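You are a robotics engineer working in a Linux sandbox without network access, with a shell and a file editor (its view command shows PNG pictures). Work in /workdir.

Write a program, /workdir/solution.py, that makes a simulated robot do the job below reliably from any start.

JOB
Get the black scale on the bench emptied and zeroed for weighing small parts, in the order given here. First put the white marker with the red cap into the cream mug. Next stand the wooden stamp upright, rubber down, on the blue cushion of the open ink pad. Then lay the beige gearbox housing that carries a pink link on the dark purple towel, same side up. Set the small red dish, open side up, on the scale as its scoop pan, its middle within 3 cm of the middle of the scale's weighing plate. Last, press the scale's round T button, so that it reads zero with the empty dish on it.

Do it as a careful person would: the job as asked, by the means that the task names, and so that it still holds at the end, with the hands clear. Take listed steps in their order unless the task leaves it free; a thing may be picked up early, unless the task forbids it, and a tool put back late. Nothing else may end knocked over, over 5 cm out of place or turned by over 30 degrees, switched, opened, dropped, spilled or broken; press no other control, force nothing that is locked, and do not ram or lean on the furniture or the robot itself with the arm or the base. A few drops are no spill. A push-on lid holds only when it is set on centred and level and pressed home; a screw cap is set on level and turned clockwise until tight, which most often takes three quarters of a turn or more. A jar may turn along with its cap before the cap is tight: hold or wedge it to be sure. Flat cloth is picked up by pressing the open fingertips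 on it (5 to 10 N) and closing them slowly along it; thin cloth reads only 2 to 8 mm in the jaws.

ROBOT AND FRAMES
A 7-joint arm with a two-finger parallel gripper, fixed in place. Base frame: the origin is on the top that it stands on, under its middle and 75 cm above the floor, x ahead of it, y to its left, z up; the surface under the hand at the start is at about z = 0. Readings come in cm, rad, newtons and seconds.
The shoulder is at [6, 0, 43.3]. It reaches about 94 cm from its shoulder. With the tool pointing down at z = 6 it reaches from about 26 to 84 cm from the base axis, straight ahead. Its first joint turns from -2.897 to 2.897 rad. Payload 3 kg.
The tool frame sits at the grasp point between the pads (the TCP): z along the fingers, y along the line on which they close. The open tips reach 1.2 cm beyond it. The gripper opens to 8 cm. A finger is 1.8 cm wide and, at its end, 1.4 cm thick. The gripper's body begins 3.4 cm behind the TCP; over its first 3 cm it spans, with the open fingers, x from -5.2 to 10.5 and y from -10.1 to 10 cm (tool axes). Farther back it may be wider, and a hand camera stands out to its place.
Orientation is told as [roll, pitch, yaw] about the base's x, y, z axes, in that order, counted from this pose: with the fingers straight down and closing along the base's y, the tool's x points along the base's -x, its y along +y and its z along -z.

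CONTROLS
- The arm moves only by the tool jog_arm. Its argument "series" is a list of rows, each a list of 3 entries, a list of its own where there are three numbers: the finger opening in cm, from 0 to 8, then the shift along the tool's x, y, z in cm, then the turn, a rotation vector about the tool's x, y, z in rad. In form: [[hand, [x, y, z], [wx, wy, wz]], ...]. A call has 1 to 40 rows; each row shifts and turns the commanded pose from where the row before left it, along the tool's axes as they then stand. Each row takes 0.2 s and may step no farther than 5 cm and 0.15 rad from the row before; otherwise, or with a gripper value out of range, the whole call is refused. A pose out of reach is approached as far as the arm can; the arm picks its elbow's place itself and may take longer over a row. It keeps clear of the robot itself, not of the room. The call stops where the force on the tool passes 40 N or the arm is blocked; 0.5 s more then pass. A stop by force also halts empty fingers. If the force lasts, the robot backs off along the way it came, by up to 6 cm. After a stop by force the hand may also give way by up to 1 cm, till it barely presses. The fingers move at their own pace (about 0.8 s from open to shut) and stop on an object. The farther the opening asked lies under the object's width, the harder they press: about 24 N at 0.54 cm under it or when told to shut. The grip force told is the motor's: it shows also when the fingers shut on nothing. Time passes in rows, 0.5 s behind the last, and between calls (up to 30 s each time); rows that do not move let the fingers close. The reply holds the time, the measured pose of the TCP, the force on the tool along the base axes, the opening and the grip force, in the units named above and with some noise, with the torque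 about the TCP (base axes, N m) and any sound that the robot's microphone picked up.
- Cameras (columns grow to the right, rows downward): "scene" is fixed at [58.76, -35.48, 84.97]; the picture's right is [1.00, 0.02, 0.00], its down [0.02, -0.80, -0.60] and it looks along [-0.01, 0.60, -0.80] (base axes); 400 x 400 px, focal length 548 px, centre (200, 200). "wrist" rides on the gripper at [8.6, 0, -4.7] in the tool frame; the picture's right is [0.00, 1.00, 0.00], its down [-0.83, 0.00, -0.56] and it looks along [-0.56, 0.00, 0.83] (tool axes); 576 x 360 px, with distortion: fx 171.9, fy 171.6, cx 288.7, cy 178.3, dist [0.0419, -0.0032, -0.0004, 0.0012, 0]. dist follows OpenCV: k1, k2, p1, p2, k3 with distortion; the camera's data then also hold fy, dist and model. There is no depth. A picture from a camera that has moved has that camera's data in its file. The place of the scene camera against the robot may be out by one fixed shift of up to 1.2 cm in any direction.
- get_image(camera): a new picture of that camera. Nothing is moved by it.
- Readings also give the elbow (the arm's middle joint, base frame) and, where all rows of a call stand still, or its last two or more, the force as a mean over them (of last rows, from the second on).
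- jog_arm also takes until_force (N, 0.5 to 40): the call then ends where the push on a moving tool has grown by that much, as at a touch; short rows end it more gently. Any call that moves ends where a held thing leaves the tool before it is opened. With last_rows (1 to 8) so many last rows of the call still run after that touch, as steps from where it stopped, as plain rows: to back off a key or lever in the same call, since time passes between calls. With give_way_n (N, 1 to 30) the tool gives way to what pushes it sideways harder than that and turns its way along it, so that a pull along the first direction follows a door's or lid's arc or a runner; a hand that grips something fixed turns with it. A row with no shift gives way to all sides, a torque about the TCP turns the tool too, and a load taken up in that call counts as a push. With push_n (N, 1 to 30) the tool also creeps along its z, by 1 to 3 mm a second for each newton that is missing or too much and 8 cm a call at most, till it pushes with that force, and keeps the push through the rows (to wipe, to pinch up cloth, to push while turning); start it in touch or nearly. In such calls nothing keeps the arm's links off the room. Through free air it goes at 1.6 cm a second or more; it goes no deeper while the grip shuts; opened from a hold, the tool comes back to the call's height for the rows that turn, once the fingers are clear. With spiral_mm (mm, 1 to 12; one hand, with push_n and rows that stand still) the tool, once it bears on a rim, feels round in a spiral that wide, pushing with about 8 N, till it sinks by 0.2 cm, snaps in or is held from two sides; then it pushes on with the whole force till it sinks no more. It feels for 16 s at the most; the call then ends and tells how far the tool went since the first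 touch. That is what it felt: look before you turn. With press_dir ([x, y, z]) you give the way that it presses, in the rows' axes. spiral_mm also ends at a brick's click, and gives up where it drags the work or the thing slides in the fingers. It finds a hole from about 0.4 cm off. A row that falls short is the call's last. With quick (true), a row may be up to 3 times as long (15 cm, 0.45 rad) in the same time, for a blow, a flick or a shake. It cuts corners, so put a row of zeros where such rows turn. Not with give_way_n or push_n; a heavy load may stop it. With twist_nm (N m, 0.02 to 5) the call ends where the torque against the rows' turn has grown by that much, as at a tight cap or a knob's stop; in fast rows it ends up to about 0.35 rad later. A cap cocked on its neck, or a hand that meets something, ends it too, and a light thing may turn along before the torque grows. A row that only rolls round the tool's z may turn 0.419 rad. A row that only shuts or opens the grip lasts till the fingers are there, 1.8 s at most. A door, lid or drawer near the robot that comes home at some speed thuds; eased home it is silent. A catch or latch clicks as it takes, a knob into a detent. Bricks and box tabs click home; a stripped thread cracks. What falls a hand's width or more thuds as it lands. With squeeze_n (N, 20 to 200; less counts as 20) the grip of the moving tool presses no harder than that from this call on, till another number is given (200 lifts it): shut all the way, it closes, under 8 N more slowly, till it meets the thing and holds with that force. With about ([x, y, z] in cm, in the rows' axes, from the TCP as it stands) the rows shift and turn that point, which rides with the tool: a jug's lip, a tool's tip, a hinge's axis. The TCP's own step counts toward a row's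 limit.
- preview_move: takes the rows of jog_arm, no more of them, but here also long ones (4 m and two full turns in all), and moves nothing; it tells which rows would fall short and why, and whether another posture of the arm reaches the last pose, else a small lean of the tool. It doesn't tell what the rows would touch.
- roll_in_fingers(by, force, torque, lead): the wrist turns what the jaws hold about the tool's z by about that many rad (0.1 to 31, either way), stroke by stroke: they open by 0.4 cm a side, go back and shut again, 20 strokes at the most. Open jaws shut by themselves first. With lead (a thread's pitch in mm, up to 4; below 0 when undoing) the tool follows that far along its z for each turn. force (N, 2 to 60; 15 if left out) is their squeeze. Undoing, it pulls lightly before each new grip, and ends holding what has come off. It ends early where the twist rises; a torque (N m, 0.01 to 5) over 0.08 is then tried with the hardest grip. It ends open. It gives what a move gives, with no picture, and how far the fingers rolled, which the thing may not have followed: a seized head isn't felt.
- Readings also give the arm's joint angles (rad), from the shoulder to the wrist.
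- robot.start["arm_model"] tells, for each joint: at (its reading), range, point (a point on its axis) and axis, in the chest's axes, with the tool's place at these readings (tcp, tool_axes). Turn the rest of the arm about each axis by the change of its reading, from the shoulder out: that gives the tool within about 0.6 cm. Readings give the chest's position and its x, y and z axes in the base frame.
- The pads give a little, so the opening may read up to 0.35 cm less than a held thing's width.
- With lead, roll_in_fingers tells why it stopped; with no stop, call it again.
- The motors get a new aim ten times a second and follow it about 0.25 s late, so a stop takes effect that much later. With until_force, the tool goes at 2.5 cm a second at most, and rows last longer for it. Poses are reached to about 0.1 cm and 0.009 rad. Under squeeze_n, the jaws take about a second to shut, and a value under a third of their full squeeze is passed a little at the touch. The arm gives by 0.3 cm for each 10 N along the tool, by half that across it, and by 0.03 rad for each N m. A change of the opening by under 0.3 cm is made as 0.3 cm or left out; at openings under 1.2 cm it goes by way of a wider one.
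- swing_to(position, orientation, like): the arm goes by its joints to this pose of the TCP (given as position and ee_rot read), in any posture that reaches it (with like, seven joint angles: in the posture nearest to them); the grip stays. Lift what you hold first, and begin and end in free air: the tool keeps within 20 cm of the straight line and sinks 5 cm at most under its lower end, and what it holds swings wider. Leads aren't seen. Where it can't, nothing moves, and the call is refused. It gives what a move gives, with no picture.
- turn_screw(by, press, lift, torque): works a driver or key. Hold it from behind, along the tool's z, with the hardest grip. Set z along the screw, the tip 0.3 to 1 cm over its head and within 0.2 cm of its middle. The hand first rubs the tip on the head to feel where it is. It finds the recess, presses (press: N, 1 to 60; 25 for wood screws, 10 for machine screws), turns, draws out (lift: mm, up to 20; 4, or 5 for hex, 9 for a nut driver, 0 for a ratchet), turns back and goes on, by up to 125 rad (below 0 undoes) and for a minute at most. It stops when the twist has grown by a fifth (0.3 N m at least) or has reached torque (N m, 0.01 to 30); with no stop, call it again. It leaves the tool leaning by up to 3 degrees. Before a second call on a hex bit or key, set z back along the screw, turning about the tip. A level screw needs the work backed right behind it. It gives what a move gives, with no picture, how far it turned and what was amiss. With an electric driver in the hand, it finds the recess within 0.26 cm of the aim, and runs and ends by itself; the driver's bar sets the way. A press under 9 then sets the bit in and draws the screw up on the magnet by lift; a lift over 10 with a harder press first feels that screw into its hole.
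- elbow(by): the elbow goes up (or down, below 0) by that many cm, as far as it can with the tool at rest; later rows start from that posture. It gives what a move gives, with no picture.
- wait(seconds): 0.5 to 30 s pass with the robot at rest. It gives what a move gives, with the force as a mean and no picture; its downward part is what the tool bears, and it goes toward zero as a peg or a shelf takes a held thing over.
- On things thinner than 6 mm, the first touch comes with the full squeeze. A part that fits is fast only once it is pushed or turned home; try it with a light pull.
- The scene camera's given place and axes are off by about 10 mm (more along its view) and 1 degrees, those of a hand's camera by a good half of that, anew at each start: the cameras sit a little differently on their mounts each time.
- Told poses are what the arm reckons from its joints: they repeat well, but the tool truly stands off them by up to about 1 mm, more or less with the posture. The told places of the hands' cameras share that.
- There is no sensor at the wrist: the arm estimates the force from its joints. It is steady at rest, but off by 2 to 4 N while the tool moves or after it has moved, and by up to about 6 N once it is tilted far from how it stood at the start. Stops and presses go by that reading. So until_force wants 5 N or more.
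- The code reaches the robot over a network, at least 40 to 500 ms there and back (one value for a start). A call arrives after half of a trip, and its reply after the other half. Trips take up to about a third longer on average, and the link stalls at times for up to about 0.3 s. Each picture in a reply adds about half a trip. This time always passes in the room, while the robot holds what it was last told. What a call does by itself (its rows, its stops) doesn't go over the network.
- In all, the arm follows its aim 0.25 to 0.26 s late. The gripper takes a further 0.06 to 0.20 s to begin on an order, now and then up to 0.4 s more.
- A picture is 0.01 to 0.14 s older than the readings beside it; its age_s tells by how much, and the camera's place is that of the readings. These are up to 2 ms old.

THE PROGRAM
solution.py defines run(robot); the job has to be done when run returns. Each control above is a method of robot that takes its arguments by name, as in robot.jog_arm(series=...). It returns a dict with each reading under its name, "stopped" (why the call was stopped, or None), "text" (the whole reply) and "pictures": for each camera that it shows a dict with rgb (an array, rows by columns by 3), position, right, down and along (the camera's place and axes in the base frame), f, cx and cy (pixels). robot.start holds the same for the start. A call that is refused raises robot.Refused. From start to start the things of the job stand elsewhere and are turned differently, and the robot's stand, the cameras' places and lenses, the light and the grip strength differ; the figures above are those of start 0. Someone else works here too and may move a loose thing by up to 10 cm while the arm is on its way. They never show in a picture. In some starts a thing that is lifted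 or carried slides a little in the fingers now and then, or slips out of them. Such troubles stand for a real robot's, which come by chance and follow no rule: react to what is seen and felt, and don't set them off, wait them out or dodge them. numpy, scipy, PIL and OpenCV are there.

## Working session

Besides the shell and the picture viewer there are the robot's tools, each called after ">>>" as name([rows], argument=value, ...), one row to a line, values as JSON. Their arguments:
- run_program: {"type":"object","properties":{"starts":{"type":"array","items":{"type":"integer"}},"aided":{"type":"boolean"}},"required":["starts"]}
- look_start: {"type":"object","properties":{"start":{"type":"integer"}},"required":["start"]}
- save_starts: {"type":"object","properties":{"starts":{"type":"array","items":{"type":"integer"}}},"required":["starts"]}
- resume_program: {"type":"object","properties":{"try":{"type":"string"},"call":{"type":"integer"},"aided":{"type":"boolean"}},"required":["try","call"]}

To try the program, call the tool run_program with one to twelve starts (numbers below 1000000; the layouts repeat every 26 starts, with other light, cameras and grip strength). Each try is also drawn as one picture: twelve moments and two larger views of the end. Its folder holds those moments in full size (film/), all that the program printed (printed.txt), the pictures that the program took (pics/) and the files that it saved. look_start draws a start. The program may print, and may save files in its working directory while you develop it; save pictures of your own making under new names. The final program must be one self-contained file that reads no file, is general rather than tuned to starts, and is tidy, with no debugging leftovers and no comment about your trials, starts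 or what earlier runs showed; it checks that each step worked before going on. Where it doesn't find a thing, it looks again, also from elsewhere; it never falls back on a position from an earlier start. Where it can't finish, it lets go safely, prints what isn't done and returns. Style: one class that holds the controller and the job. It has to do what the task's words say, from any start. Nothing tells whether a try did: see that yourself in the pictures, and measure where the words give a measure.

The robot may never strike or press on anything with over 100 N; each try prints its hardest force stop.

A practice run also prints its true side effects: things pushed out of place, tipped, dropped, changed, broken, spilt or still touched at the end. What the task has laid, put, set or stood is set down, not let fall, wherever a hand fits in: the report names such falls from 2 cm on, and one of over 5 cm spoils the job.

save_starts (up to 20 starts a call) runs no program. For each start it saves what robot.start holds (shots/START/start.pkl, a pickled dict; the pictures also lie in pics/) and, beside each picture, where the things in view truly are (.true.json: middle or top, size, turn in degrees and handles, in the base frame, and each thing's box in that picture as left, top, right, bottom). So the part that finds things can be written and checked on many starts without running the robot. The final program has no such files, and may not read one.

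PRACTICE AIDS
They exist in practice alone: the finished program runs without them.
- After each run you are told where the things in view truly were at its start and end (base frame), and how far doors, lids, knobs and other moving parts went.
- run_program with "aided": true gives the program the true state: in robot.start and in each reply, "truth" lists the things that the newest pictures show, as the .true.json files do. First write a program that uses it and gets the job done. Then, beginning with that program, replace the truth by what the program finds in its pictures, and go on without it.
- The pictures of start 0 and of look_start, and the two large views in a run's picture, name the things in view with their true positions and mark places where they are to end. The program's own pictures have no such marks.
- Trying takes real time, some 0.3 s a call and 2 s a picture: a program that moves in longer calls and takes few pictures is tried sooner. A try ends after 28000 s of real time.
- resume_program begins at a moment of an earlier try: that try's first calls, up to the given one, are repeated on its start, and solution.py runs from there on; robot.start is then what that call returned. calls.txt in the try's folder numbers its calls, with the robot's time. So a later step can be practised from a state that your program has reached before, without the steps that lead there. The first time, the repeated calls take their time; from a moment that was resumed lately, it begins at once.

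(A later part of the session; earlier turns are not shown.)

>>> run_program(starts=[116,117,118,119,120,121,122,123,124,125,126,127])

```text
start 116: the program ran to its end; ended at 361 s after 156 calls; force stops 0; side effects: none; picture: runs/014_start116/film.png
truly, at the start (base frame, cm): marker pen middle [57.0, 16.2, 2.7], turned 180.0 degrees; mug middle [42.4, -4.1, 4.8], turned 4.0 degrees; rubber stamp middle [61.8, 28.9, 5.7], turned 39.0 degrees; ink pad top [68.3, 4.2, 1.4], turned -76.0 degrees; housing with a loose link middle [52.8, 25.4, 2.9], turned 180.0 degrees; microfibre towel middle [10.1, 49.8, 0.9], its own corners [[11.9, 53.3, 0.3], [-1.9, 62.7, 0.1], [-2.1, 37.5, 0.4], [21.1, 37.3, 0.8]], 73% lying open; reject dish middle [40.6, 16.7, 1.3], turned -16.0 degrees; parts scale pan top [57.0, 22.7, 1.8], turned 180.0 degrees; parts scale tare button middle [51.5, 33.1, 1.9], slid to -0.0 (shut 0.0, open 0.2); crank link middle [51.4, 23.7, 3.5], turned 180.0 degrees; parts scale middle [57.0, 24.5, 0.9], turned 180.0 degrees; contact arm middle [60.0, 45.5, 7.6], turned to 100.0 degrees (shut -4.0, open 100.0); toy motor middle [39.4, 37.6, 2.2], turned -179.0 degrees; toy motor middle [36.9, 37.6, 2.2], turned -178.0 degrees; toy motor middle [34.4, 37.5, 2.2], turned -179.0 degrees; count key middle [49.4, 41.8, 1.8], slid to -0.0 (shut 0.0, open 0.2)
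truly, at the end (base frame, cm): marker pen middle [41.3, -2.6, 7.3], turned -118.0 degrees; mug middle [42.4, -4.1, 4.8], turned 4.0 degrees; rubber stamp middle [68.8, 4.3, 5.3], turned 101.0 degrees; ink pad top [68.3, 4.2, 1.4], turned -76.0 degrees; housing with a loose link middle [7.3, 47.3, 1.7], turned -165.0 degrees; microfibre towel middle [10.1, 49.8, 0.9], its own corners [[12.0, 53.2, 0.3], [-1.9, 62.7, 0.0], [-2.2, 37.5, 0.4], [21.0, 37.3, 0.9]], 73% lying open; reject dish middle [57.1, 22.5, 3.1], turned 0.0 degrees; parts scale pan top [57.0, 22.7, 1.8], turned 180.0 degrees; parts scale tare button middle [51.5, 33.1, 1.9], slid to -0.0 (shut 0.0, open 0.2); contact arm middle [60.0, 45.5, 7.6], turned to 100.0 degrees (shut -4.0, open 100.0); parts scale middle [57.0, 24.5, 0.9], turned 180.0 degrees; count key middle [49.4, 41.8, 1.8], slid to -0.0 (shut 0.0, open 0.2); piece counter middle [48.5, 40.0, 0.9], turned 180.0 degrees; zero key middle [47.0, 41.8, 1.8], slid to -0.0 (shut 0.0, open 0.2); motor tester middle [57.0, 50.0, 3.1], turned 180.0 degrees; toy motor middle [39.4, 37.6, 2.2], turned -179.0 degrees
truly, parts that move: parts scale tare button slides from 0 (shut) to 2 (open) mm: -0 at the start, -0 to 1.6 on the way, -0 at the end; contact arm turns from -4 (shut) to 100 (open) degrees: 100 at the start, 100 to 100 on the way, 100 at the end; count key slides from 0 (shut) to 2 (open) mm: -0 at the start, -0 to -0 on the way, -0 at the end; zero key slides from 0 (shut) to 2 (open) mm: -0 at the start, -0 to -0 on the way, -0 at the end; test key slides from 0 (shut) to 2 (open) mm: -0 at the start, -0 to -0 on the way, -0 at the end
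Starting anew, since the dish slipped out of the fingers.
Done: the scale is emptied and reads zero with the dish on it.

start 117: the program ran to its end; ended at 308 s after 149 calls; force stops 0; side effects: none; picture: runs/014_start117/film.png
truly, at the start (base frame, cm): marker pen middle [77.0, 16.2, 2.7], turned 180.0 degrees; mug middle [48.9, 1.3, 4.8], turned -169.0 degrees; rubber stamp middle [80.8, 20.9, 5.7], turned -3.0 degrees; ink pad top [77.8, -5.1, 1.4], turned 175.0 degrees; housing with a loose link middle [72.8, 25.4, 2.9], turned 180.0 degrees; microfibre towel middle [30.1, 49.8, 0.9], its own corners [[31.9, 53.3, 0.3], [18.1, 62.7, 0.1], [17.9, 37.5, 0.4], [41.1, 37.3, 0.8]], 73% lying open; reject dish middle [53.1, 22.8, 1.3], turned -49.0 degrees; parts scale pan top [77.0, 22.7, 1.8], turned 180.0 degrees; bare housing middle [15.4, 21.1, 1.1], turned 171.0 degrees; toy motor middle [51.9, 37.4, 2.2], turned -178.0 degrees; motor cover middle [15.0, 33.2, 0.6], turned -105.0 degrees; toy motor middle [49.3, 41.7, 2.2], turned -180.0 degrees; toy motor middle [54.4, 37.5, 2.2], turned -179.0 degrees; toy motor middle [51.8, 41.7, 2.2], turned -178.0 degrees; toy motor middle [46.7, 45.9, 2.2], turned -180.0 degrees; toy motor middle [56.9, 37.6, 2.2], turned -178.0 degrees
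truly, at the end (base frame, cm): marker pen middle [48.6, 2.2, 7.5], turned 162.0 degrees; mug middle [48.9, 1.3, 4.8], turned -169.0 degrees; rubber stamp middle [77.8, -5.2, 5.3], turned -5.0 degrees; ink pad top [77.8, -5.1, 1.4], turned 175.0 degrees; housing with a loose link middle [26.3, 47.5, 1.6], turned -165.0 degrees; microfibre towel middle [30.2, 49.8, 0.9], its own corners [[31.9, 53.2, 0.3], [18.1, 62.7, 0.1], [17.9, 37.5, 0.4], [41.0, 37.3, 0.9]], 73% lying open; reject dish middle [76.8, 22.3, 3.1], turned -89.0 degrees; parts scale pan top [77.0, 22.7, 1.8], turned 180.0 degrees; parts scale tare button middle [71.5, 33.1, 1.9], slid to -0.0 (shut 0.0, open 0.2); contact arm middle [80.0, 45.5, 7.6], turned to 100.0 degrees (shut -4.0, open 100.0); parts scale middle [77.0, 24.5, 0.9], turned 180.0 degrees; count key middle [69.4, 41.8, 1.8], slid to -0.0 (shut 0.0, open 0.2); piece counter middle [68.5, 40.0, 0.9], turned 180.0 degrees; zero key middle [67.0, 41.8, 1.8], slid to -0.0 (shut 0.0, open 0.2); motor tester middle [77.0, 50.0, 3.1], turned 180.0 degrees; toy motor middle [59.4, 37.6, 2.2], turned -179.0 degrees
truly, parts that move: contact arm turns from -4 (shut) to 100 (open) degrees: 100 at the start, 100 to 100 on the way, 100 at the end; count key slides from 0 (shut) to 2 (open) mm: -0 at the start, -0 to -0 on the way, -0 at the end; parts scale tare button slides from 0 (shut) to 2 (open) mm: -0 at the start, -0 to 1.5 on the way, -0 at the end; zero key slides from 0 (shut) to 2 (open) mm: -0 at the start, -0 to -0 on the way, -0 at the end; test key slides from 0 (shut) to 2 (open) mm: -0 at the start, -0 to -0 on the way, -0 at the end
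Done: the scale is emptied and reads zero with the dish on it.

start 118: the program ran to its end; ended at 297 s after 147 calls; force stops 0; side effects: none; picture: runs/014_start118/film.png
truly, at the start (base frame, cm): marker pen middle [67.0, 16.2, 2.7], turned 180.0 degrees; mug middle [29.7, -8.2, 4.8], turned 179.0 degrees; rubber stamp middle [69.2, 27.4, 5.7], turned 113.0 degrees; ink pad top [89.0, 2.4, 1.4], turned 116.0 degrees; housing with a loose link middle [60.8, 26.4, 3.0], turned -178.0 degrees; microfibre towel middle [20.1, 49.8, 0.9], its own corners [[21.9, 53.3, 0.3], [8.1, 62.7, 0.1], [7.9, 37.5, 0.4], [31.1, 37.3, 0.8]], 73% lying open; reject dish middle [46.0, 22.3, 1.3], turned 148.0 degrees; parts scale pan top [67.0, 22.7, 1.8], turned 180.0 degrees; parts scale tare button middle [61.5, 33.1, 1.9], slid to -0.0 (shut 0.0, open 0.2); toy motor middle [41.9, 37.4, 2.2], turned -178.0 degrees; toy motor middle [44.4, 37.5, 2.2], turned -179.0 degrees; toy motor middle [46.9, 37.6, 2.2], turned -178.0 degrees; toy motor middle [49.4, 37.6, 2.2], turned -179.0 degrees; crank link middle [59.4, 24.8, 3.6], turned -179.0 degrees; toy motor middle [41.8, 41.7, 2.2], turned -178.0 degrees; toy motor middle [39.3, 41.7, 2.2], turned -180.0 degrees
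truly, at the end (base frame, cm): marker pen middle [31.3, -6.7, 7.2], turned 103.0 degrees; mug middle [29.7, -8.2, 4.8], turned 179.0 degrees; rubber stamp middle [89.0, 2.4, 5.3], turned 115.0 degrees; ink pad top [89.0, 2.4, 1.4], turned 116.0 degrees; housing with a loose link middle [16.0, 47.7, 1.6], turned 179.0 degrees; microfibre towel middle [20.1, 49.8, 0.9], its own corners [[21.9, 53.3, 0.3], [8.1, 62.7, 0.1], [7.9, 37.5, 0.4], [31.1, 37.3, 0.8]], 73% lying open; reject dish middle [66.7, 22.7, 3.1], turned -180.0 degrees; parts scale pan top [67.0, 22.7, 1.8], turned 180.0 degrees; parts scale tare button middle [61.5, 33.1, 1.9], slid to -0.0 (shut 0.0, open 0.2); contact arm middle [70.0, 45.5, 7.6], turned to 100.0 degrees (shut -4.0, open 100.0); count key middle [59.4, 41.8, 1.8], slid to -0.0 (shut 0.0, open 0.2); parts scale middle [67.0, 24.5, 0.9], turned 180.0 degrees; piece counter middle [58.5, 40.0, 0.9], turned 180.0 degrees; zero key middle [57.0, 41.8, 1.8], slid to -0.0 (shut 0.0, open 0.2); motor tester middle [67.0, 50.0, 3.1], turned 180.0 degrees; toy motor middle [49.4, 37.6, 2.2], turned -179.0 degrees
truly, parts that move: parts scale tare button slides from 0 (shut) to 2 (open) mm: -0 at the start, -0 to 1.4 on the way, -0 at the end; contact arm turns from -4 (shut) to 100 (open) degrees: 100 at the start, 100 to 100 on the way, 100 at the end; count key slides from 0 (shut) to 2 (open) mm: -0 at the start, -0 to -0 on the way, -0 at the end; zero key slides from 0 (shut) to 2 (open) mm: -0 at the start, -0 to -0 on the way, -0 at the end
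Done: the scale is emptied and reads zero with the dish on it.

start 119: the program ran to its end; ended at 399 s after 207 calls; force stops 0; side effects: none; picture: runs/014_start119/film.png
truly, at the start (base frame, cm): marker pen middle [72.0, 16.2, 2.7], turned 180.0 degrees; mug middle [53.5, 0.4, 4.8], turned 48.0 degrees; rubber stamp middle [76.8, 27.3, 5.7], turned 103.0 degrees; ink pad top [92.7, -1.0, 1.4], turned 51.0 degrees; housing with a loose link middle [67.4, 28.5, 2.9], turned -148.0 degrees; microfibre towel middle [25.1, 49.8, 0.9], its own corners [[26.9, 53.3, 0.3], [13.1, 62.7, 0.1], [12.9, 37.5, 0.4], [36.1, 37.3, 0.8]], 73% lying open; reject dish middle [54.6, 20.9, 1.3], turned -161.0 degrees; parts scale pan top [72.0, 22.7, 1.8], turned 180.0 degrees; toy motor middle [46.9, 37.4, 2.2], turned -178.0 degrees; toy motor middle [49.4, 37.5, 2.2], turned -179.0 degrees; toy motor middle [51.9, 37.6, 2.2], turned -178.0 degrees; crank link middle [67.2, 26.3, 3.5], turned -148.0 degrees; toy motor middle [54.4, 37.6, 2.2], turned -179.0 degrees; toy motor middle [44.3, 41.7, 2.2], turned -180.0 degrees; toy motor middle [46.8, 41.7, 2.2], turned -178.0 degrees; toy motor middle [49.3, 41.8, 2.2], turned -179.0 degrees
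truly, at the end (base frame, cm): marker pen middle [50.9, 0.0, 7.2], turned 152.0 degrees; mug middle [53.5, 0.4, 4.8], turned 48.0 degrees; rubber stamp middle [92.9, -0.9, 5.3], turned 63.0 degrees; ink pad top [92.7, -1.0, 1.4], turned 51.0 degrees; housing with a loose link middle [20.5, 48.5, 1.6], turned -178.0 degrees; microfibre towel middle [25.0, 49.8, 0.9], its own corners [[26.9, 53.2, 0.3], [13.1, 62.7, 0.0], [12.8, 37.5, 0.4], [36.5, 37.4, 1.3]], 74% lying open; reject dish middle [72.1, 22.4, 3.1], turned 180.0 degrees; parts scale pan top [72.0, 22.7, 1.8], turned 180.0 degrees; parts scale tare button middle [66.5, 33.1, 1.9], slid to -0.0 (shut 0.0, open 0.2); contact arm middle [75.0, 45.5, 7.6], turned to 100.0 degrees (shut -4.0, open 100.0); parts scale middle [72.0, 24.5, 0.9], turned 180.0 degrees; count key middle [64.4, 41.8, 1.8], slid to -0.0 (shut 0.0, open 0.2); piece counter middle [63.5, 40.0, 0.9], turned 180.0 degrees; zero key middle [62.0, 41.8, 1.8], slid to -0.0 (shut 0.0, open 0.2); motor tester middle [72.0, 50.0, 3.1], turned 180.0 degrees; toy motor middle [54.4, 37.6, 2.2], turned -179.0 degrees
truly, parts that move: contact arm turns from -4 (shut) to 100 (open) degrees: 100 at the start, 100 to 100 on the way, 100 at the end; count key slides from 0 (shut) to 2 (open) mm: -0 at the start, -0 to -0 on the way, -0 at the end; zero key slides from 0 (shut) to 2 (open) mm: -0 at the start, -0 to -0 on the way, -0 at the end; test key slides from 0 (shut) to 2 (open) mm: -0 at the start, -0 to -0 on the way, -0 at the end; parts scale tare button slides from 0 (shut) to 2 (open) mm: -0 at the start, -0 to 1.6 on the way, -0 at the end
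Starting anew, since the marker or a thing beside it was moved.
Starting anew, since the stamp slipped out of the fingers.
Starting anew, since the housing slipped out of the fingers.
Done: the scale is emptied and reads zero with the dish on it.

start 120: the program ran to its end; ended at 309 s after 146 calls; force stops 0; side effects: none; picture: runs/014_start120/film.png
truly, at the start (base frame, cm): marker pen middle [77.0, 16.2, 2.7], turned -180.0 degrees; mug middle [53.2, -10.4, 4.8], turned 172.0 degrees; rubber stamp middle [83.0, 30.1, 5.7], turned 109.0 degrees; ink pad top [90.8, 6.3, 1.4], turned -156.0 degrees; housing with a loose link middle [73.0, 27.9, 3.0], turned -164.0 degrees; microfibre towel middle [30.1, 49.8, 0.9], its own corners [[31.9, 53.3, 0.3], [18.1, 62.7, 0.1], [17.8, 37.5, 0.4], [41.0, 37.3, 0.8]], 73% lying open; reject dish middle [47.4, 14.2, 1.3], turned -171.0 degrees; parts scale pan top [77.0, 22.7, 1.8], turned 180.0 degrees
truly, at the end (base frame, cm): marker pen middle [53.8, -9.7, 7.2], turned 150.0 degrees; mug middle [53.2, -10.4, 4.8], turned 172.0 degrees; rubber stamp middle [90.8, 6.4, 5.3], turned 26.0 degrees; ink pad top [90.8, 6.3, 1.4], turned -156.0 degrees; housing with a loose link middle [25.7, 48.6, 1.6], turned 180.0 degrees; microfibre towel middle [30.1, 49.8, 0.9], its own corners [[31.9, 53.3, 0.3], [18.1, 62.7, 0.0], [17.9, 37.5, 0.4], [41.0, 37.3, 0.8]], 73% lying open; reject dish middle [76.9, 22.1, 3.1], turned 180.0 degrees; parts scale pan top [77.0, 22.7, 1.8], turned 180.0 degrees; parts scale tare button middle [71.5, 33.1, 1.9], slid to -0.0 (shut 0.0, open 0.2); contact arm middle [80.0, 45.6, 7.6], turned to 100.0 degrees (shut -4.0, open 100.0); parts scale middle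 [77.0, 24.5, 0.9], turned 180.0 degrees; count key middle [69.4, 41.8, 1.8], slid to -0.0 (shut 0.0, open 0.2); piece counter middle [68.5, 40.0, 0.9], turned 180.0 degrees; zero key middle [67.0, 41.8, 1.8], slid to -0.0 (shut 0.0, open 0.2); motor tester middle [77.0, 50.0, 3.1], turned 180.0 degrees; toy motor middle [59.4, 37.7, 2.2], turned -179.0 degrees
truly, parts that move: contact arm turns from -4 (shut) to 100 (open) degrees: 100 at the start, 100 to 100 on the way, 100 at the end; count key slides from 0 (shut) to 2 (open) mm: -0 at the start, -0 to -0 on the way, -0 at the end; zero key slides from 0 (shut) to 2 (open) mm: -0 at the start, -0 to -0 on the way, -0 at the end; test key slides from 0 (shut) to 2 (open) mm: -0 at the start, -0 to -0 on the way, -0 at the end; parts scale tare button slides from 0 (shut) to 2 (open) mm: -0 at the start, -0 to 1.6 on the way, -0 at the end
Starting anew, since the dish or a thing beside it was moved.
Done: the scale is emptied and reads zero with the dish on it.

start 121: the program ran to its end; ended at 267 s after 135 calls; force stops 0; side effects: none; picture: runs/014_start121/film.png
truly, at the start (base frame, cm): marker pen middle [67.0, 16.2, 2.7], turned 180.0 degrees; mug middle [47.4, 3.3, 4.8], turned 158.0 degrees; rubber stamp middle [70.7, 26.9, 5.7], turned 167.0 degrees; ink pad top [66.9, -9.7, 1.4], turned -12.0 degrees; housing with a loose link middle [62.8, 25.4, 2.9], turned 180.0 degrees; microfibre towel middle [20.1, 49.8, 0.9], its own corners [[21.9, 53.3, 0.3], [8.1, 62.7, 0.1], [7.9, 37.5, 0.4], [31.1, 37.3, 0.8]], 73% lying open; reject dish middle [31.9, 19.2, 1.3], turned 134.0 degrees; parts scale pan top [67.0, 22.7, 1.8], turned 180.0 degrees; parts scale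 tare button middle [61.5, 33.1, 1.9], slid to -0.0 (shut 0.0, open 0.2); toy motor middle [44.4, 37.5, 2.2], turned -179.0 degrees; toy motor middle [46.9, 37.6, 2.2], turned -178.0 degrees; toy motor middle [41.9, 37.4, 2.2], turned -178.0 degrees; crank link middle [61.4, 23.7, 3.5], turned 180.0 degrees; toy motor middle [49.4, 37.6, 2.2], turned -179.0 degrees; toy motor middle [44.3, 41.8, 2.2], turned -179.0 degrees; toy motor middle [46.8, 41.9, 2.2], turned -178.0 degrees
truly, at the end (base frame, cm): marker pen middle [61.8, 12.0, 0.9], turned 164.0 degrees; mug middle [47.4, 3.3, 4.8], turned 158.0 degrees; rubber stamp middle [70.7, 26.9, 5.7], turned 167.0 degrees; housing with a loose link middle [62.8, 25.4, 2.9], turned 180.0 degrees; microfibre towel middle [20.1, 49.8, 0.9], its own corners [[21.9, 53.3, 0.3], [8.1, 62.7, 0.1], [7.9, 37.5, 0.4], [31.1, 37.3, 0.8]], 73% lying open; reject dish middle [31.9, 19.2, 1.3], turned 134.0 degrees; parts scale pan top [67.0, 22.7, 1.8], turned 180.0 degrees; parts scale tare button middle [61.5, 33.1, 1.9], slid to -0.0 (shut 0.0, open 0.2); crank link middle [61.4, 23.7, 3.5], turned 180.0 degrees; parts scale middle [67.0, 24.5, 0.9], turned 180.0 degrees; ink pad middle [67.7, -6.2, 0.8], turned -12.0 degrees; toy motor middle [49.4, 37.6, 2.2], turned -179.0 degrees; toy motor middle [46.9, 37.6, 2.2], turned -178.0 degrees; toy motor middle [44.4, 37.5, 2.2], turned -179.0 degrees; piece counter middle [58.5, 40.0, 0.9], turned 180.0 degrees; toy motor middle [41.9, 37.4, 2.2], turned -178.0 degrees
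truly, parts that move: parts scale tare button slides from 0 (shut) to 2 (open) mm: -0 at the start, -0 to -0 on the way, -0 at the end; contact arm turns from -4 (shut) to 100 (open) degrees: 100 at the start, 100 to 100 on the way, 100 at the end; count key slides from 0 (shut) to 2 (open) mm: -0 at the start, -0 to -0 on the way, -0 at the end; zero key slides from 0 (shut) to 2 (open) mm: -0 at the start, -0 to -0 on the way, -0 at the end
Starting anew, since the marker or a thing beside it was moved.
Starting anew, since the marker or a thing beside it was moved.
Starting anew, since the marker or a thing beside it was moved.
Starting anew, since the mug is not where it was.
Starting anew, since the marker can't be brought to its place as it is held.
Starting anew, since the marker slipped out of the fingers.
Starting anew, since there is no way to take the marker.
Starting anew, since there is no way to take the marker.
Starting anew, since there is no way to take the marker.
Starting anew, since there is no way to take the marker.
Stopped, since the marker could not be brought to its place. Not done: marker into the mug, stamp onto the ink pad, housing onto the towel, dish onto the scale, zeroing the scale.

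start 122: the program ran to its end; ended at 294 s after 140 calls; force stops 0; side effects: none; picture: runs/014_start122/film.png
truly, at the start (base frame, cm): marker pen middle [67.0, 16.2, 2.7], turned 180.0 degrees; mug middle [37.4, 10.0, 4.8], turned 61.0 degrees; rubber stamp middle [71.3, 27.3, 5.7], turned -18.0 degrees; ink pad top [87.8, 5.2, 1.4], turned -42.0 degrees; housing with a loose link middle [62.8, 25.4, 2.9], turned 180.0 degrees; microfibre towel middle [20.1, 49.8, 0.9], its own corners [[21.9, 53.3, 0.3], [8.1, 62.7, 0.1], [7.9, 37.5, 0.4], [31.1, 37.3, 0.8]], 73% lying open; reject dish middle [31.3, 24.1, 1.3], turned 76.0 degrees; parts scale pan top [67.0, 22.7, 1.8], turned 180.0 degrees; parts scale tare button middle [61.5, 33.1, 1.9], slid to -0.0 (shut 0.0, open 0.2); toy motor middle [36.7, 45.9, 2.2], turned -180.0 degrees; toy motor middle [39.3, 41.7, 2.2], turned -180.0 degrees; toy motor middle [39.2, 46.0, 2.2], turned -178.0 degrees; toy motor middle [41.8, 41.7, 2.2], turned -178.0 degrees; toy motor middle [41.9, 37.4, 2.2], turned -178.0 degrees; toy motor middle [41.7, 46.0, 2.2], turned -179.0 degrees; toy motor middle [44.3, 41.8, 2.2], turned -179.0 degrees
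truly, at the end (base frame, cm): marker pen middle [35.0, 8.3, 7.2], turned -174.0 degrees; mug middle [37.4, 10.0, 4.8], turned 61.0 degrees; rubber stamp middle [87.7, 5.1, 5.3], turned -44.0 degrees; ink pad top [87.8, 5.2, 1.4], turned -42.0 degrees; housing with a loose link middle [17.1, 47.4, 1.7], turned -165.0 degrees; microfibre towel middle [20.1, 49.8, 0.9], its own corners [[22.0, 53.2, 0.3], [8.1, 62.7, 0.0], [7.9, 37.5, 0.4], [31.0, 37.3, 0.9]], 73% lying open; reject dish middle [67.1, 22.2, 3.1], turned 90.0 degrees; parts scale pan top [67.0, 22.7, 1.8], turned 180.0 degrees; parts scale tare button middle [61.5, 33.1, 1.9], slid to -0.0 (shut 0.0, open 0.2); contact arm middle [70.0, 45.5, 7.6], turned to 100.0 degrees (shut -4.0, open 100.0); parts scale middle [67.0, 24.5, 0.9], turned 180.0 degrees; count key middle [59.4, 41.8, 1.8], slid to -0.0 (shut 0.0, open 0.2); piece counter middle [58.5, 40.0, 0.9], turned 180.0 degrees; zero key middle [57.0, 41.8, 1.8], slid to -0.0 (shut 0.0, open 0.2); motor tester middle [67.0, 50.0, 3.1], turned 180.0 degrees; toy motor middle [49.4, 37.6, 2.2], turned -179.0 degrees
truly, parts that move: parts scale tare button slides from 0 (shut) to 2 (open) mm: -0 at the start, -0 to 1.5 on the way, -0 at the end; contact arm turns from -4 (shut) to 100 (open) degrees: 100 at the start, 100 to 100 on the way, 100 at the end; count key slides from 0 (shut) to 2 (open) mm: -0 at the start, -0 to -0 on the way, -0 at the end; zero key slides from 0 (shut) to 2 (open) mm: -0 at the start, -0 to -0 on the way, -0 at the end
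Done: the scale is emptied and reads zero with the dish on it.

start 123: the program ran to its end; ended at 293 s after 145 calls; force stops 0; side effects: none; picture: runs/014_start123/film.png
truly, at the start (base frame, cm): marker pen middle [57.0, 16.2, 2.7], turned -180.0 degrees; mug middle [34.1, -8.6, 4.8], turned -175.0 degrees; rubber stamp middle [62.0, 28.7, 5.7], turned 179.0 degrees; ink pad top [60.5, -2.7, 1.4], turned 122.0 degrees; housing with a loose link middle [52.7, 25.4, 2.9], turned 180.0 degrees; microfibre towel middle [10.1, 49.8, 0.9], its own corners [[11.9, 53.3, 0.3], [-1.9, 62.7, 0.1], [-2.2, 37.5, 0.4], [21.0, 37.3, 0.8]], 73% lying open; reject dish middle [40.1, 26.8, 1.3], turned 12.0 degrees; parts scale pan top [57.0, 22.7, 1.8], turned 180.0 degrees; parts scale tare button middle [51.5, 33.1, 1.9], slid to -0.0 (shut 0.0, open 0.2); toy motor middle [39.4, 37.7, 2.2], turned -179.0 degrees; toy motor middle [36.9, 37.6, 2.2], turned -178.0 degrees; toy motor middle [39.3, 42.0, 2.2], turned -179.0 degrees; toy motor middle [36.8, 41.9, 2.2], turned -178.0 degrees; toy motor middle [34.4, 37.5, 2.2], turned -179.0 degrees; toy motor middle [34.3, 41.8, 2.2], turned -179.0 degrees; toy motor middle [31.9, 37.5, 2.2], turned -178.0 degrees
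truly, at the end (base frame, cm): marker pen middle [34.7, -7.0, 7.3], turned 134.0 degrees; mug middle [34.1, -8.7, 4.8], turned -175.0 degrees; rubber stamp middle [60.6, -2.8, 5.3], turned 122.0 degrees; ink pad top [60.5, -2.7, 1.4], turned 122.0 degrees; housing with a loose link middle [7.2, 47.6, 1.7], turned 165.0 degrees; microfibre towel middle [10.1, 49.8, 0.9], its own corners [[12.1, 53.2, 0.3], [-1.9, 62.7, 0.0], [-2.2, 37.5, 0.4], [21.0, 37.3, 0.8]], 73% lying open; reject dish middle [56.6, 22.8, 3.1], turned -1.0 degrees; parts scale pan top [57.0, 22.7, 1.8], turned 180.0 degrees; parts scale tare button middle [51.5, 33.1, 1.9], slid to -0.0 (shut 0.0, open 0.2); contact arm middle [60.0, 45.6, 7.6], turned to 100.0 degrees (shut -4.0, open 100.0); parts scale middle [57.0, 24.5, 0.9], turned 180.0 degrees; count key middle [49.4, 41.8, 1.8], slid to -0.0 (shut 0.0, open 0.2); piece counter middle [48.5, 40.0, 0.9], turned 180.0 degrees; zero key middle [47.0, 41.8, 1.8], slid to -0.0 (shut 0.0, open 0.2); motor tester middle [57.0, 50.0, 3.1], turned 180.0 degrees; toy motor middle [39.4, 37.7, 2.2], turned -179.0 degrees
truly, parts that move: parts scale tare button slides from 0 (shut) to 2 (open) mm: -0 at the start, -0 to 1.5 on the way, -0 at the end; contact arm turns from -4 (shut) to 100 (open) degrees: 100 at the start, 100 to 100 on the way, 100 at the end; count key slides from 0 (shut) to 2 (open) mm: -0 at the start, -0 to -0 on the way, -0 at the end; zero key slides from 0 (shut) to 2 (open) mm: -0 at the start, -0 to -0 on the way, -0 at the end
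Done: the scale is emptied and reads zero with the dish on it.

start 124: the program ran to its end; ended at 312 s after 142 calls; force stops 0; side effects: none; picture: runs/014_start124/film.png
truly, at the start (base frame, cm): marker pen middle [67.0, 16.2, 2.7], turned 180.0 degrees; mug middle [45.8, 0.5, 4.8], turned 158.0 degrees; rubber stamp middle [70.3, 23.4, 5.7], turned -62.0 degrees; ink pad top [69.1, -10.8, 1.4], turned 20.0 degrees; housing with a loose link middle [62.8, 25.4, 2.9], turned 180.0 degrees; microfibre towel middle [20.1, 49.8, 0.9], its own corners [[21.9, 53.3, 0.3], [8.1, 62.7, 0.1], [7.9, 37.5, 0.4], [31.1, 37.3, 0.8]], 73% lying open; reject dish middle [28.9, 24.2, 1.3], turned -115.0 degrees; parts scale pan top [67.0, 22.7, 1.8], turned 180.0 degrees; parts scale tare button middle [61.5, 33.1, 1.9], slid to -0.0 (shut 0.0, open 0.2); toy motor middle [44.4, 37.5, 2.2], turned -179.0 degrees; toy motor middle [46.9, 37.6, 2.2], turned -178.0 degrees; toy motor middle [41.9, 37.4, 2.2], turned -178.0 degrees; toy motor middle [49.4, 37.6, 2.2], turned -179.0 degrees; toy motor middle [44.3, 41.8, 2.2], turned -179.0 degrees; toy motor middle [46.8, 41.9, 2.2], turned -178.0 degrees; toy motor middle [41.8, 41.7, 2.2], turned -178.0 degrees
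truly, at the end (base frame, cm): marker pen middle [46.3, 0.8, 7.2], turned 151.0 degrees; mug middle [45.8, 0.5, 4.8], turned 158.0 degrees; rubber stamp middle [69.0, -11.0, 5.3], turned -160.0 degrees; ink pad top [69.2, -10.8, 1.4], turned 20.0 degrees; housing with a loose link middle [15.9, 48.6, 1.6], turned -180.0 degrees; microfibre towel middle [20.1, 49.8, 0.9], its own corners [[21.9, 53.3, 0.3], [8.1, 62.7, 0.0], [7.9, 37.5, 0.4], [31.1, 37.3, 0.8]], 73% lying open; reject dish middle [66.8, 22.5, 3.1], turned 180.0 degrees; parts scale pan top [67.0, 22.7, 1.8], turned 180.0 degrees; parts scale tare button middle [61.5, 33.1, 1.9], slid to -0.0 (shut 0.0, open 0.2); contact arm middle [70.0, 45.5, 7.6], turned to 100.0 degrees (shut -4.0, open 100.0); parts scale middle [67.0, 24.5, 0.9], turned 180.0 degrees; count key middle [59.4, 41.8, 1.8], slid to -0.0 (shut 0.0, open 0.2); piece counter middle [58.5, 40.0, 0.9], turned 180.0 degrees; zero key middle [57.0, 41.8, 1.8], slid to -0.0 (shut 0.0, open 0.2); motor tester middle [67.0, 50.0, 3.1], turned 180.0 degrees; toy motor middle [49.4, 37.6, 2.2], turned -179.0 degrees
truly, parts that move: parts scale tare button slides from 0 (shut) to 2 (open) mm: -0 at the start, -0 to 1.5 on the way, -0 at the end; contact arm turns from -4 (shut) to 100 (open) degrees: 100 at the start, 100 to 100 on the way, 100 at the end; count key slides from 0 (shut) to 2 (open) mm: -0 at the start, -0 to -0 on the way, -0 at the end; zero key slides from 0 (shut) to 2 (open) mm: -0 at the start, -0 to -0 on the way, -0 at the end
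Done: the scale is emptied and reads zero with the dish on it.

start 125: the program ran to its end; ended at 309 s after 149 calls; force stops 0; side effects: none; picture: runs/014_start125/film.png
truly, at the start (base frame, cm): marker pen middle [51.8, -28.9, 2.7], turned 135.0 degrees; mug middle [21.2, -20.4, 4.8], turned 11.0 degrees; rubber stamp middle [64.2, -23.8, 5.7], turned -146.0 degrees; ink pad top [57.6, -66.1, 1.4], turned -3.0 degrees; housing with a loose link middle [55.3, -19.3, 2.9], turned 135.0 degrees; microfibre towel middle [42.4, 28.1, 0.9], its own corners [[46.1, 29.2, 0.3], [43.0, 45.7, 0.1], [25.0, 28.0, 0.4], [41.3, 11.5, 0.8]], 73% lying open; reject dish middle [31.0, -6.8, 1.3], turned 113.0 degrees; parts scale pan top [56.4, -24.3, 1.8], turned 135.0 degrees; parts scale tare button middle [59.8, -13.0, 1.9], slid to -0.0 (shut 0.0, open 0.2); crank link middle [53.1, -19.5, 3.5], turned 135.0 degrees; parts scale middle [57.6, -23.0, 0.9], turned 135.0 degrees; toy motor middle [54.5, -1.2, 2.2], turned 136.0 degrees; toy motor middle [52.7, 0.5, 2.2], turned 137.0 degrees; toy motor middle [50.8, 2.2, 2.2], turned 136.0 degrees; toy motor middle [49.0, 4.0, 2.2], turned 137.0 degrees
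truly, at the end (base frame, cm): marker pen middle [20.2, -19.4, 7.2], turned 59.0 degrees; mug middle [21.2, -20.4, 4.8], turned 11.0 degrees; rubber stamp middle [57.7, -66.4, 5.3], turned 179.0 degrees; housing with a loose link middle [37.9, 29.6, 1.6], turned 135.0 degrees; microfibre towel middle [42.4, 28.1, 0.9], its own corners [[46.1, 29.2, 0.3], [43.0, 45.7, 0.1], [25.0, 28.0, 0.4], [41.3, 11.5, 0.8]], 73% lying open; reject dish middle [56.4, -24.6, 3.1], turned 135.0 degrees; parts scale pan top [56.4, -24.3, 1.8], turned 135.0 degrees; parts scale tare button middle [59.8, -13.0, 1.9], slid to -0.0 (shut 0.0, open 0.2); contact arm middle [74.6, -10.2, 7.6], turned to 100.0 degrees (shut -4.0, open 100.0); parts scale middle [57.6, -23.0, 0.9], turned 135.0 degrees; count key middle [64.5, -5.4, 1.8], slid to -0.0 (shut 0.0, open 0.2); piece counter middle [62.6, -6.0, 0.9], turned 135.0 degrees; zero key middle [62.8, -3.7, 1.8], slid to -0.0 (shut 0.0, open 0.2); motor tester middle [75.7, -5.0, 3.1], turned 135.0 degrees; toy motor middle [54.5, -1.2, 2.2], turned 136.0 degrees; test key middle [75.4, -0.7, 3.6], slid to -0.0 (shut 0.0, open 0.2)
truly, parts that move: parts scale tare button slides from 0 (shut) to 2 (open) mm: -0 at the start, -0 to 1.5 on the way, -0 at the end; contact arm turns from -4 (shut) to 100 (open) degrees: 100 at the start, 100 to 100 on the way, 100 at the end; count key slides from 0 (shut) to 2 (open) mm: -0 at the start, -0 to -0 on the way, -0 at the end; zero key slides from 0 (shut) to 2 (open) mm: -0 at the start, -0 to -0 on the way, -0 at the end; test key slides from 0 (shut) to 2 (open) mm: -0 at the start, -0 to -0 on the way, -0 at the end
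Done: the scale is emptied and reads zero with the dish on it.

start 126: the program ran to its end; ended at 271 s after 138 calls; force stops 0; side effects: none; picture: runs/014_start126/film.png
truly, at the start (base frame, cm): marker pen middle [72.0, 16.2, 2.7], turned 180.0 degrees; mug middle [69.6, -2.0, 4.8], turned -147.0 degrees; rubber stamp middle [75.8, 27.2, 5.7], turned -161.0 degrees; ink pad top [91.6, 0.0, 1.4], turned -68.0 degrees; housing with a loose link middle [67.8, 25.4, 2.9], turned 180.0 degrees; microfibre towel middle [25.1, 49.8, 0.9], its own corners [[26.9, 53.3, 0.3], [13.1, 62.7, 0.1], [12.9, 37.5, 0.4], [36.1, 37.3, 0.8]], 73% lying open; reject dish middle [31.1, 22.9, 1.3], turned -72.0 degrees; parts scale pan top [72.0, 22.7, 1.8], turned 180.0 degrees; parts scale tare button middle [66.5, 33.1, 1.9], slid to -0.0 (shut 0.0, open 0.2); toy motor middle [41.7, 45.9, 2.2], turned -180.0 degrees; toy motor middle [44.3, 41.7, 2.2], turned -180.0 degrees; toy motor middle [44.2, 46.0, 2.2], turned -178.0 degrees; toy motor middle [46.8, 41.7, 2.2], turned -178.0 degrees; toy motor middle [46.9, 37.4, 2.2], turned -178.0 degrees; toy motor middle [46.7, 46.0, 2.2], turned -179.0 degrees; blister tray middle [48.0, 43.9, 2.1], turned -179.0 degrees
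truly, at the end (base frame, cm): marker pen middle [70.1, 0.2, 7.2], turned 137.0 degrees; mug middle [69.6, -2.0, 4.8], turned -147.0 degrees; rubber stamp middle [92.1, 0.1, 5.3], turned -68.0 degrees; ink pad top [91.6, 0.0, 1.4], turned -68.0 degrees; housing with a loose link middle [20.8, 48.5, 1.6], turned 180.0 degrees; microfibre towel middle [25.1, 49.8, 0.9], its own corners [[26.9, 53.3, 0.3], [13.1, 62.7, 0.0], [12.9, 37.5, 0.4], [36.1, 37.3, 0.8]], 73% lying open; reject dish middle [72.1, 22.3, 3.1], turned -90.0 degrees; parts scale pan top [72.0, 22.7, 1.8], turned 180.0 degrees; parts scale tare button middle [66.5, 33.1, 1.9], slid to -0.0 (shut 0.0, open 0.2); contact arm middle [75.0, 45.5, 7.6], turned to 100.0 degrees (shut -4.0, open 100.0); parts scale middle [72.0, 24.5, 0.9], turned 180.0 degrees; count key middle [64.4, 41.8, 1.8], slid to -0.0 (shut 0.0, open 0.2); piece counter middle [63.5, 40.0, 0.9], turned 180.0 degrees; zero key middle [62.0, 41.8, 1.8], slid to -0.0 (shut 0.0, open 0.2); motor tester middle [72.0, 50.0, 3.1], turned 180.0 degrees; toy motor middle [54.4, 37.6, 2.2], turned -179.0 degrees
truly, parts that move: parts scale tare button slides from 0 (shut) to 2 (open) mm: -0 at the start, -0 to 1.6 on the way, -0 at the end; contact arm turns from -4 (shut) to 100 (open) degrees: 100 at the start, 100 to 100 on the way, 100 at the end; count key slides from 0 (shut) to 2 (open) mm: -0 at the start, -0 to -0 on the way, -0 at the end; zero key slides from 0 (shut) to 2 (open) mm: -0 at the start, -0 to -0 on the way, -0 at the end
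Done: the scale is emptied and reads zero with the dish on it.

start 127: the program ran to its end; ended at 270 s after 137 calls; force stops 0; side effects: none; picture: runs/014_start127/film.png
truly, at the start (base frame, cm): marker pen middle [67.0, 16.2, 2.7], turned 180.0 degrees; mug middle [59.5, -9.2, 4.8], turned 68.0 degrees; rubber stamp middle [70.4, 28.5, 5.7], turned -45.0 degrees; ink pad top [83.2, -0.7, 1.4], turned -16.0 degrees; housing with a loose link middle [62.8, 25.4, 2.9], turned 180.0 degrees; microfibre towel middle [20.1, 49.8, 0.9], its own corners [[21.9, 53.3, 0.3], [8.1, 62.7, 0.1], [7.9, 37.5, 0.4], [31.1, 37.3, 0.8]], 73% lying open; reject dish middle [50.3, 24.1, 1.3], turned 58.0 degrees; parts scale pan top [67.0, 22.7, 1.8], turned 180.0 degrees; parts scale tare button middle [61.5, 33.1, 1.9], slid to -0.0 (shut 0.0, open 0.2); toy motor middle [41.9, 37.4, 2.2], turned -178.0 degrees; toy motor middle [39.3, 41.7, 2.2], turned -180.0 degrees; toy motor middle [41.8, 41.7, 2.2], turned -178.0 degrees; toy motor middle [44.4, 37.5, 2.2], turned -179.0 degrees; toy motor middle [36.7, 45.9, 2.2], turned -180.0 degrees; toy motor middle [44.3, 41.8, 2.2], turned -179.0 degrees; toy motor middle [39.2, 46.0, 2.2], turned -178.0 degrees
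truly, at the end (base frame, cm): marker pen middle [57.4, -10.2, 7.2], turned 159.0 degrees; mug middle [59.5, -9.2, 4.8], turned 68.0 degrees; rubber stamp middle [83.2, -0.7, 5.3], turned -14.0 degrees; ink pad top [83.2, -0.7, 1.4], turned -16.0 degrees; housing with a loose link middle [15.9, 47.7, 1.6], turned -180.0 degrees; microfibre towel middle [20.1, 49.8, 0.9], its own corners [[21.9, 53.3, 0.3], [8.1, 62.7, 0.1], [7.9, 37.5, 0.4], [31.1, 37.3, 0.8]], 73% lying open; reject dish middle [66.9, 22.6, 3.1], turned 90.0 degrees; parts scale pan top [67.0, 22.7, 1.8], turned 180.0 degrees; parts scale tare button middle [61.5, 33.1, 1.9], slid to -0.0 (shut 0.0, open 0.2); contact arm middle [70.0, 45.5, 7.6], turned to 100.0 degrees (shut -4.0, open 100.0); parts scale middle [67.0, 24.5, 0.9], turned 180.0 degrees; count key middle [59.4, 41.8, 1.8], slid to -0.0 (shut 0.0, open 0.2); piece counter middle [58.5, 40.0, 0.9], turned 180.0 degrees; zero key middle [57.0, 41.8, 1.8], slid to -0.0 (shut 0.0, open 0.2); motor tester middle [67.0, 50.0, 3.1], turned 180.0 degrees; toy motor middle [49.4, 37.6, 2.2], turned -179.0 degrees
truly, parts that move: parts scale tare button slides from 0 (shut) to 2 (open) mm: -0 at the start, -0 to 1.5 on the way, -0 at the end; contact arm turns from -4 (shut) to 100 (open) degrees: 100 at the start, 100 to 100 on the way, 100 at the end; count key slides from 0 (shut) to 2 (open) mm: -0 at the start, -0 to -0 on the way, -0 at the end; zero key slides from 0 (shut) to 2 (open) mm: -0 at the start, -0 to -0 on the way, -0 at the end
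Done: the scale is emptied and reads zero with the dish on it.
```

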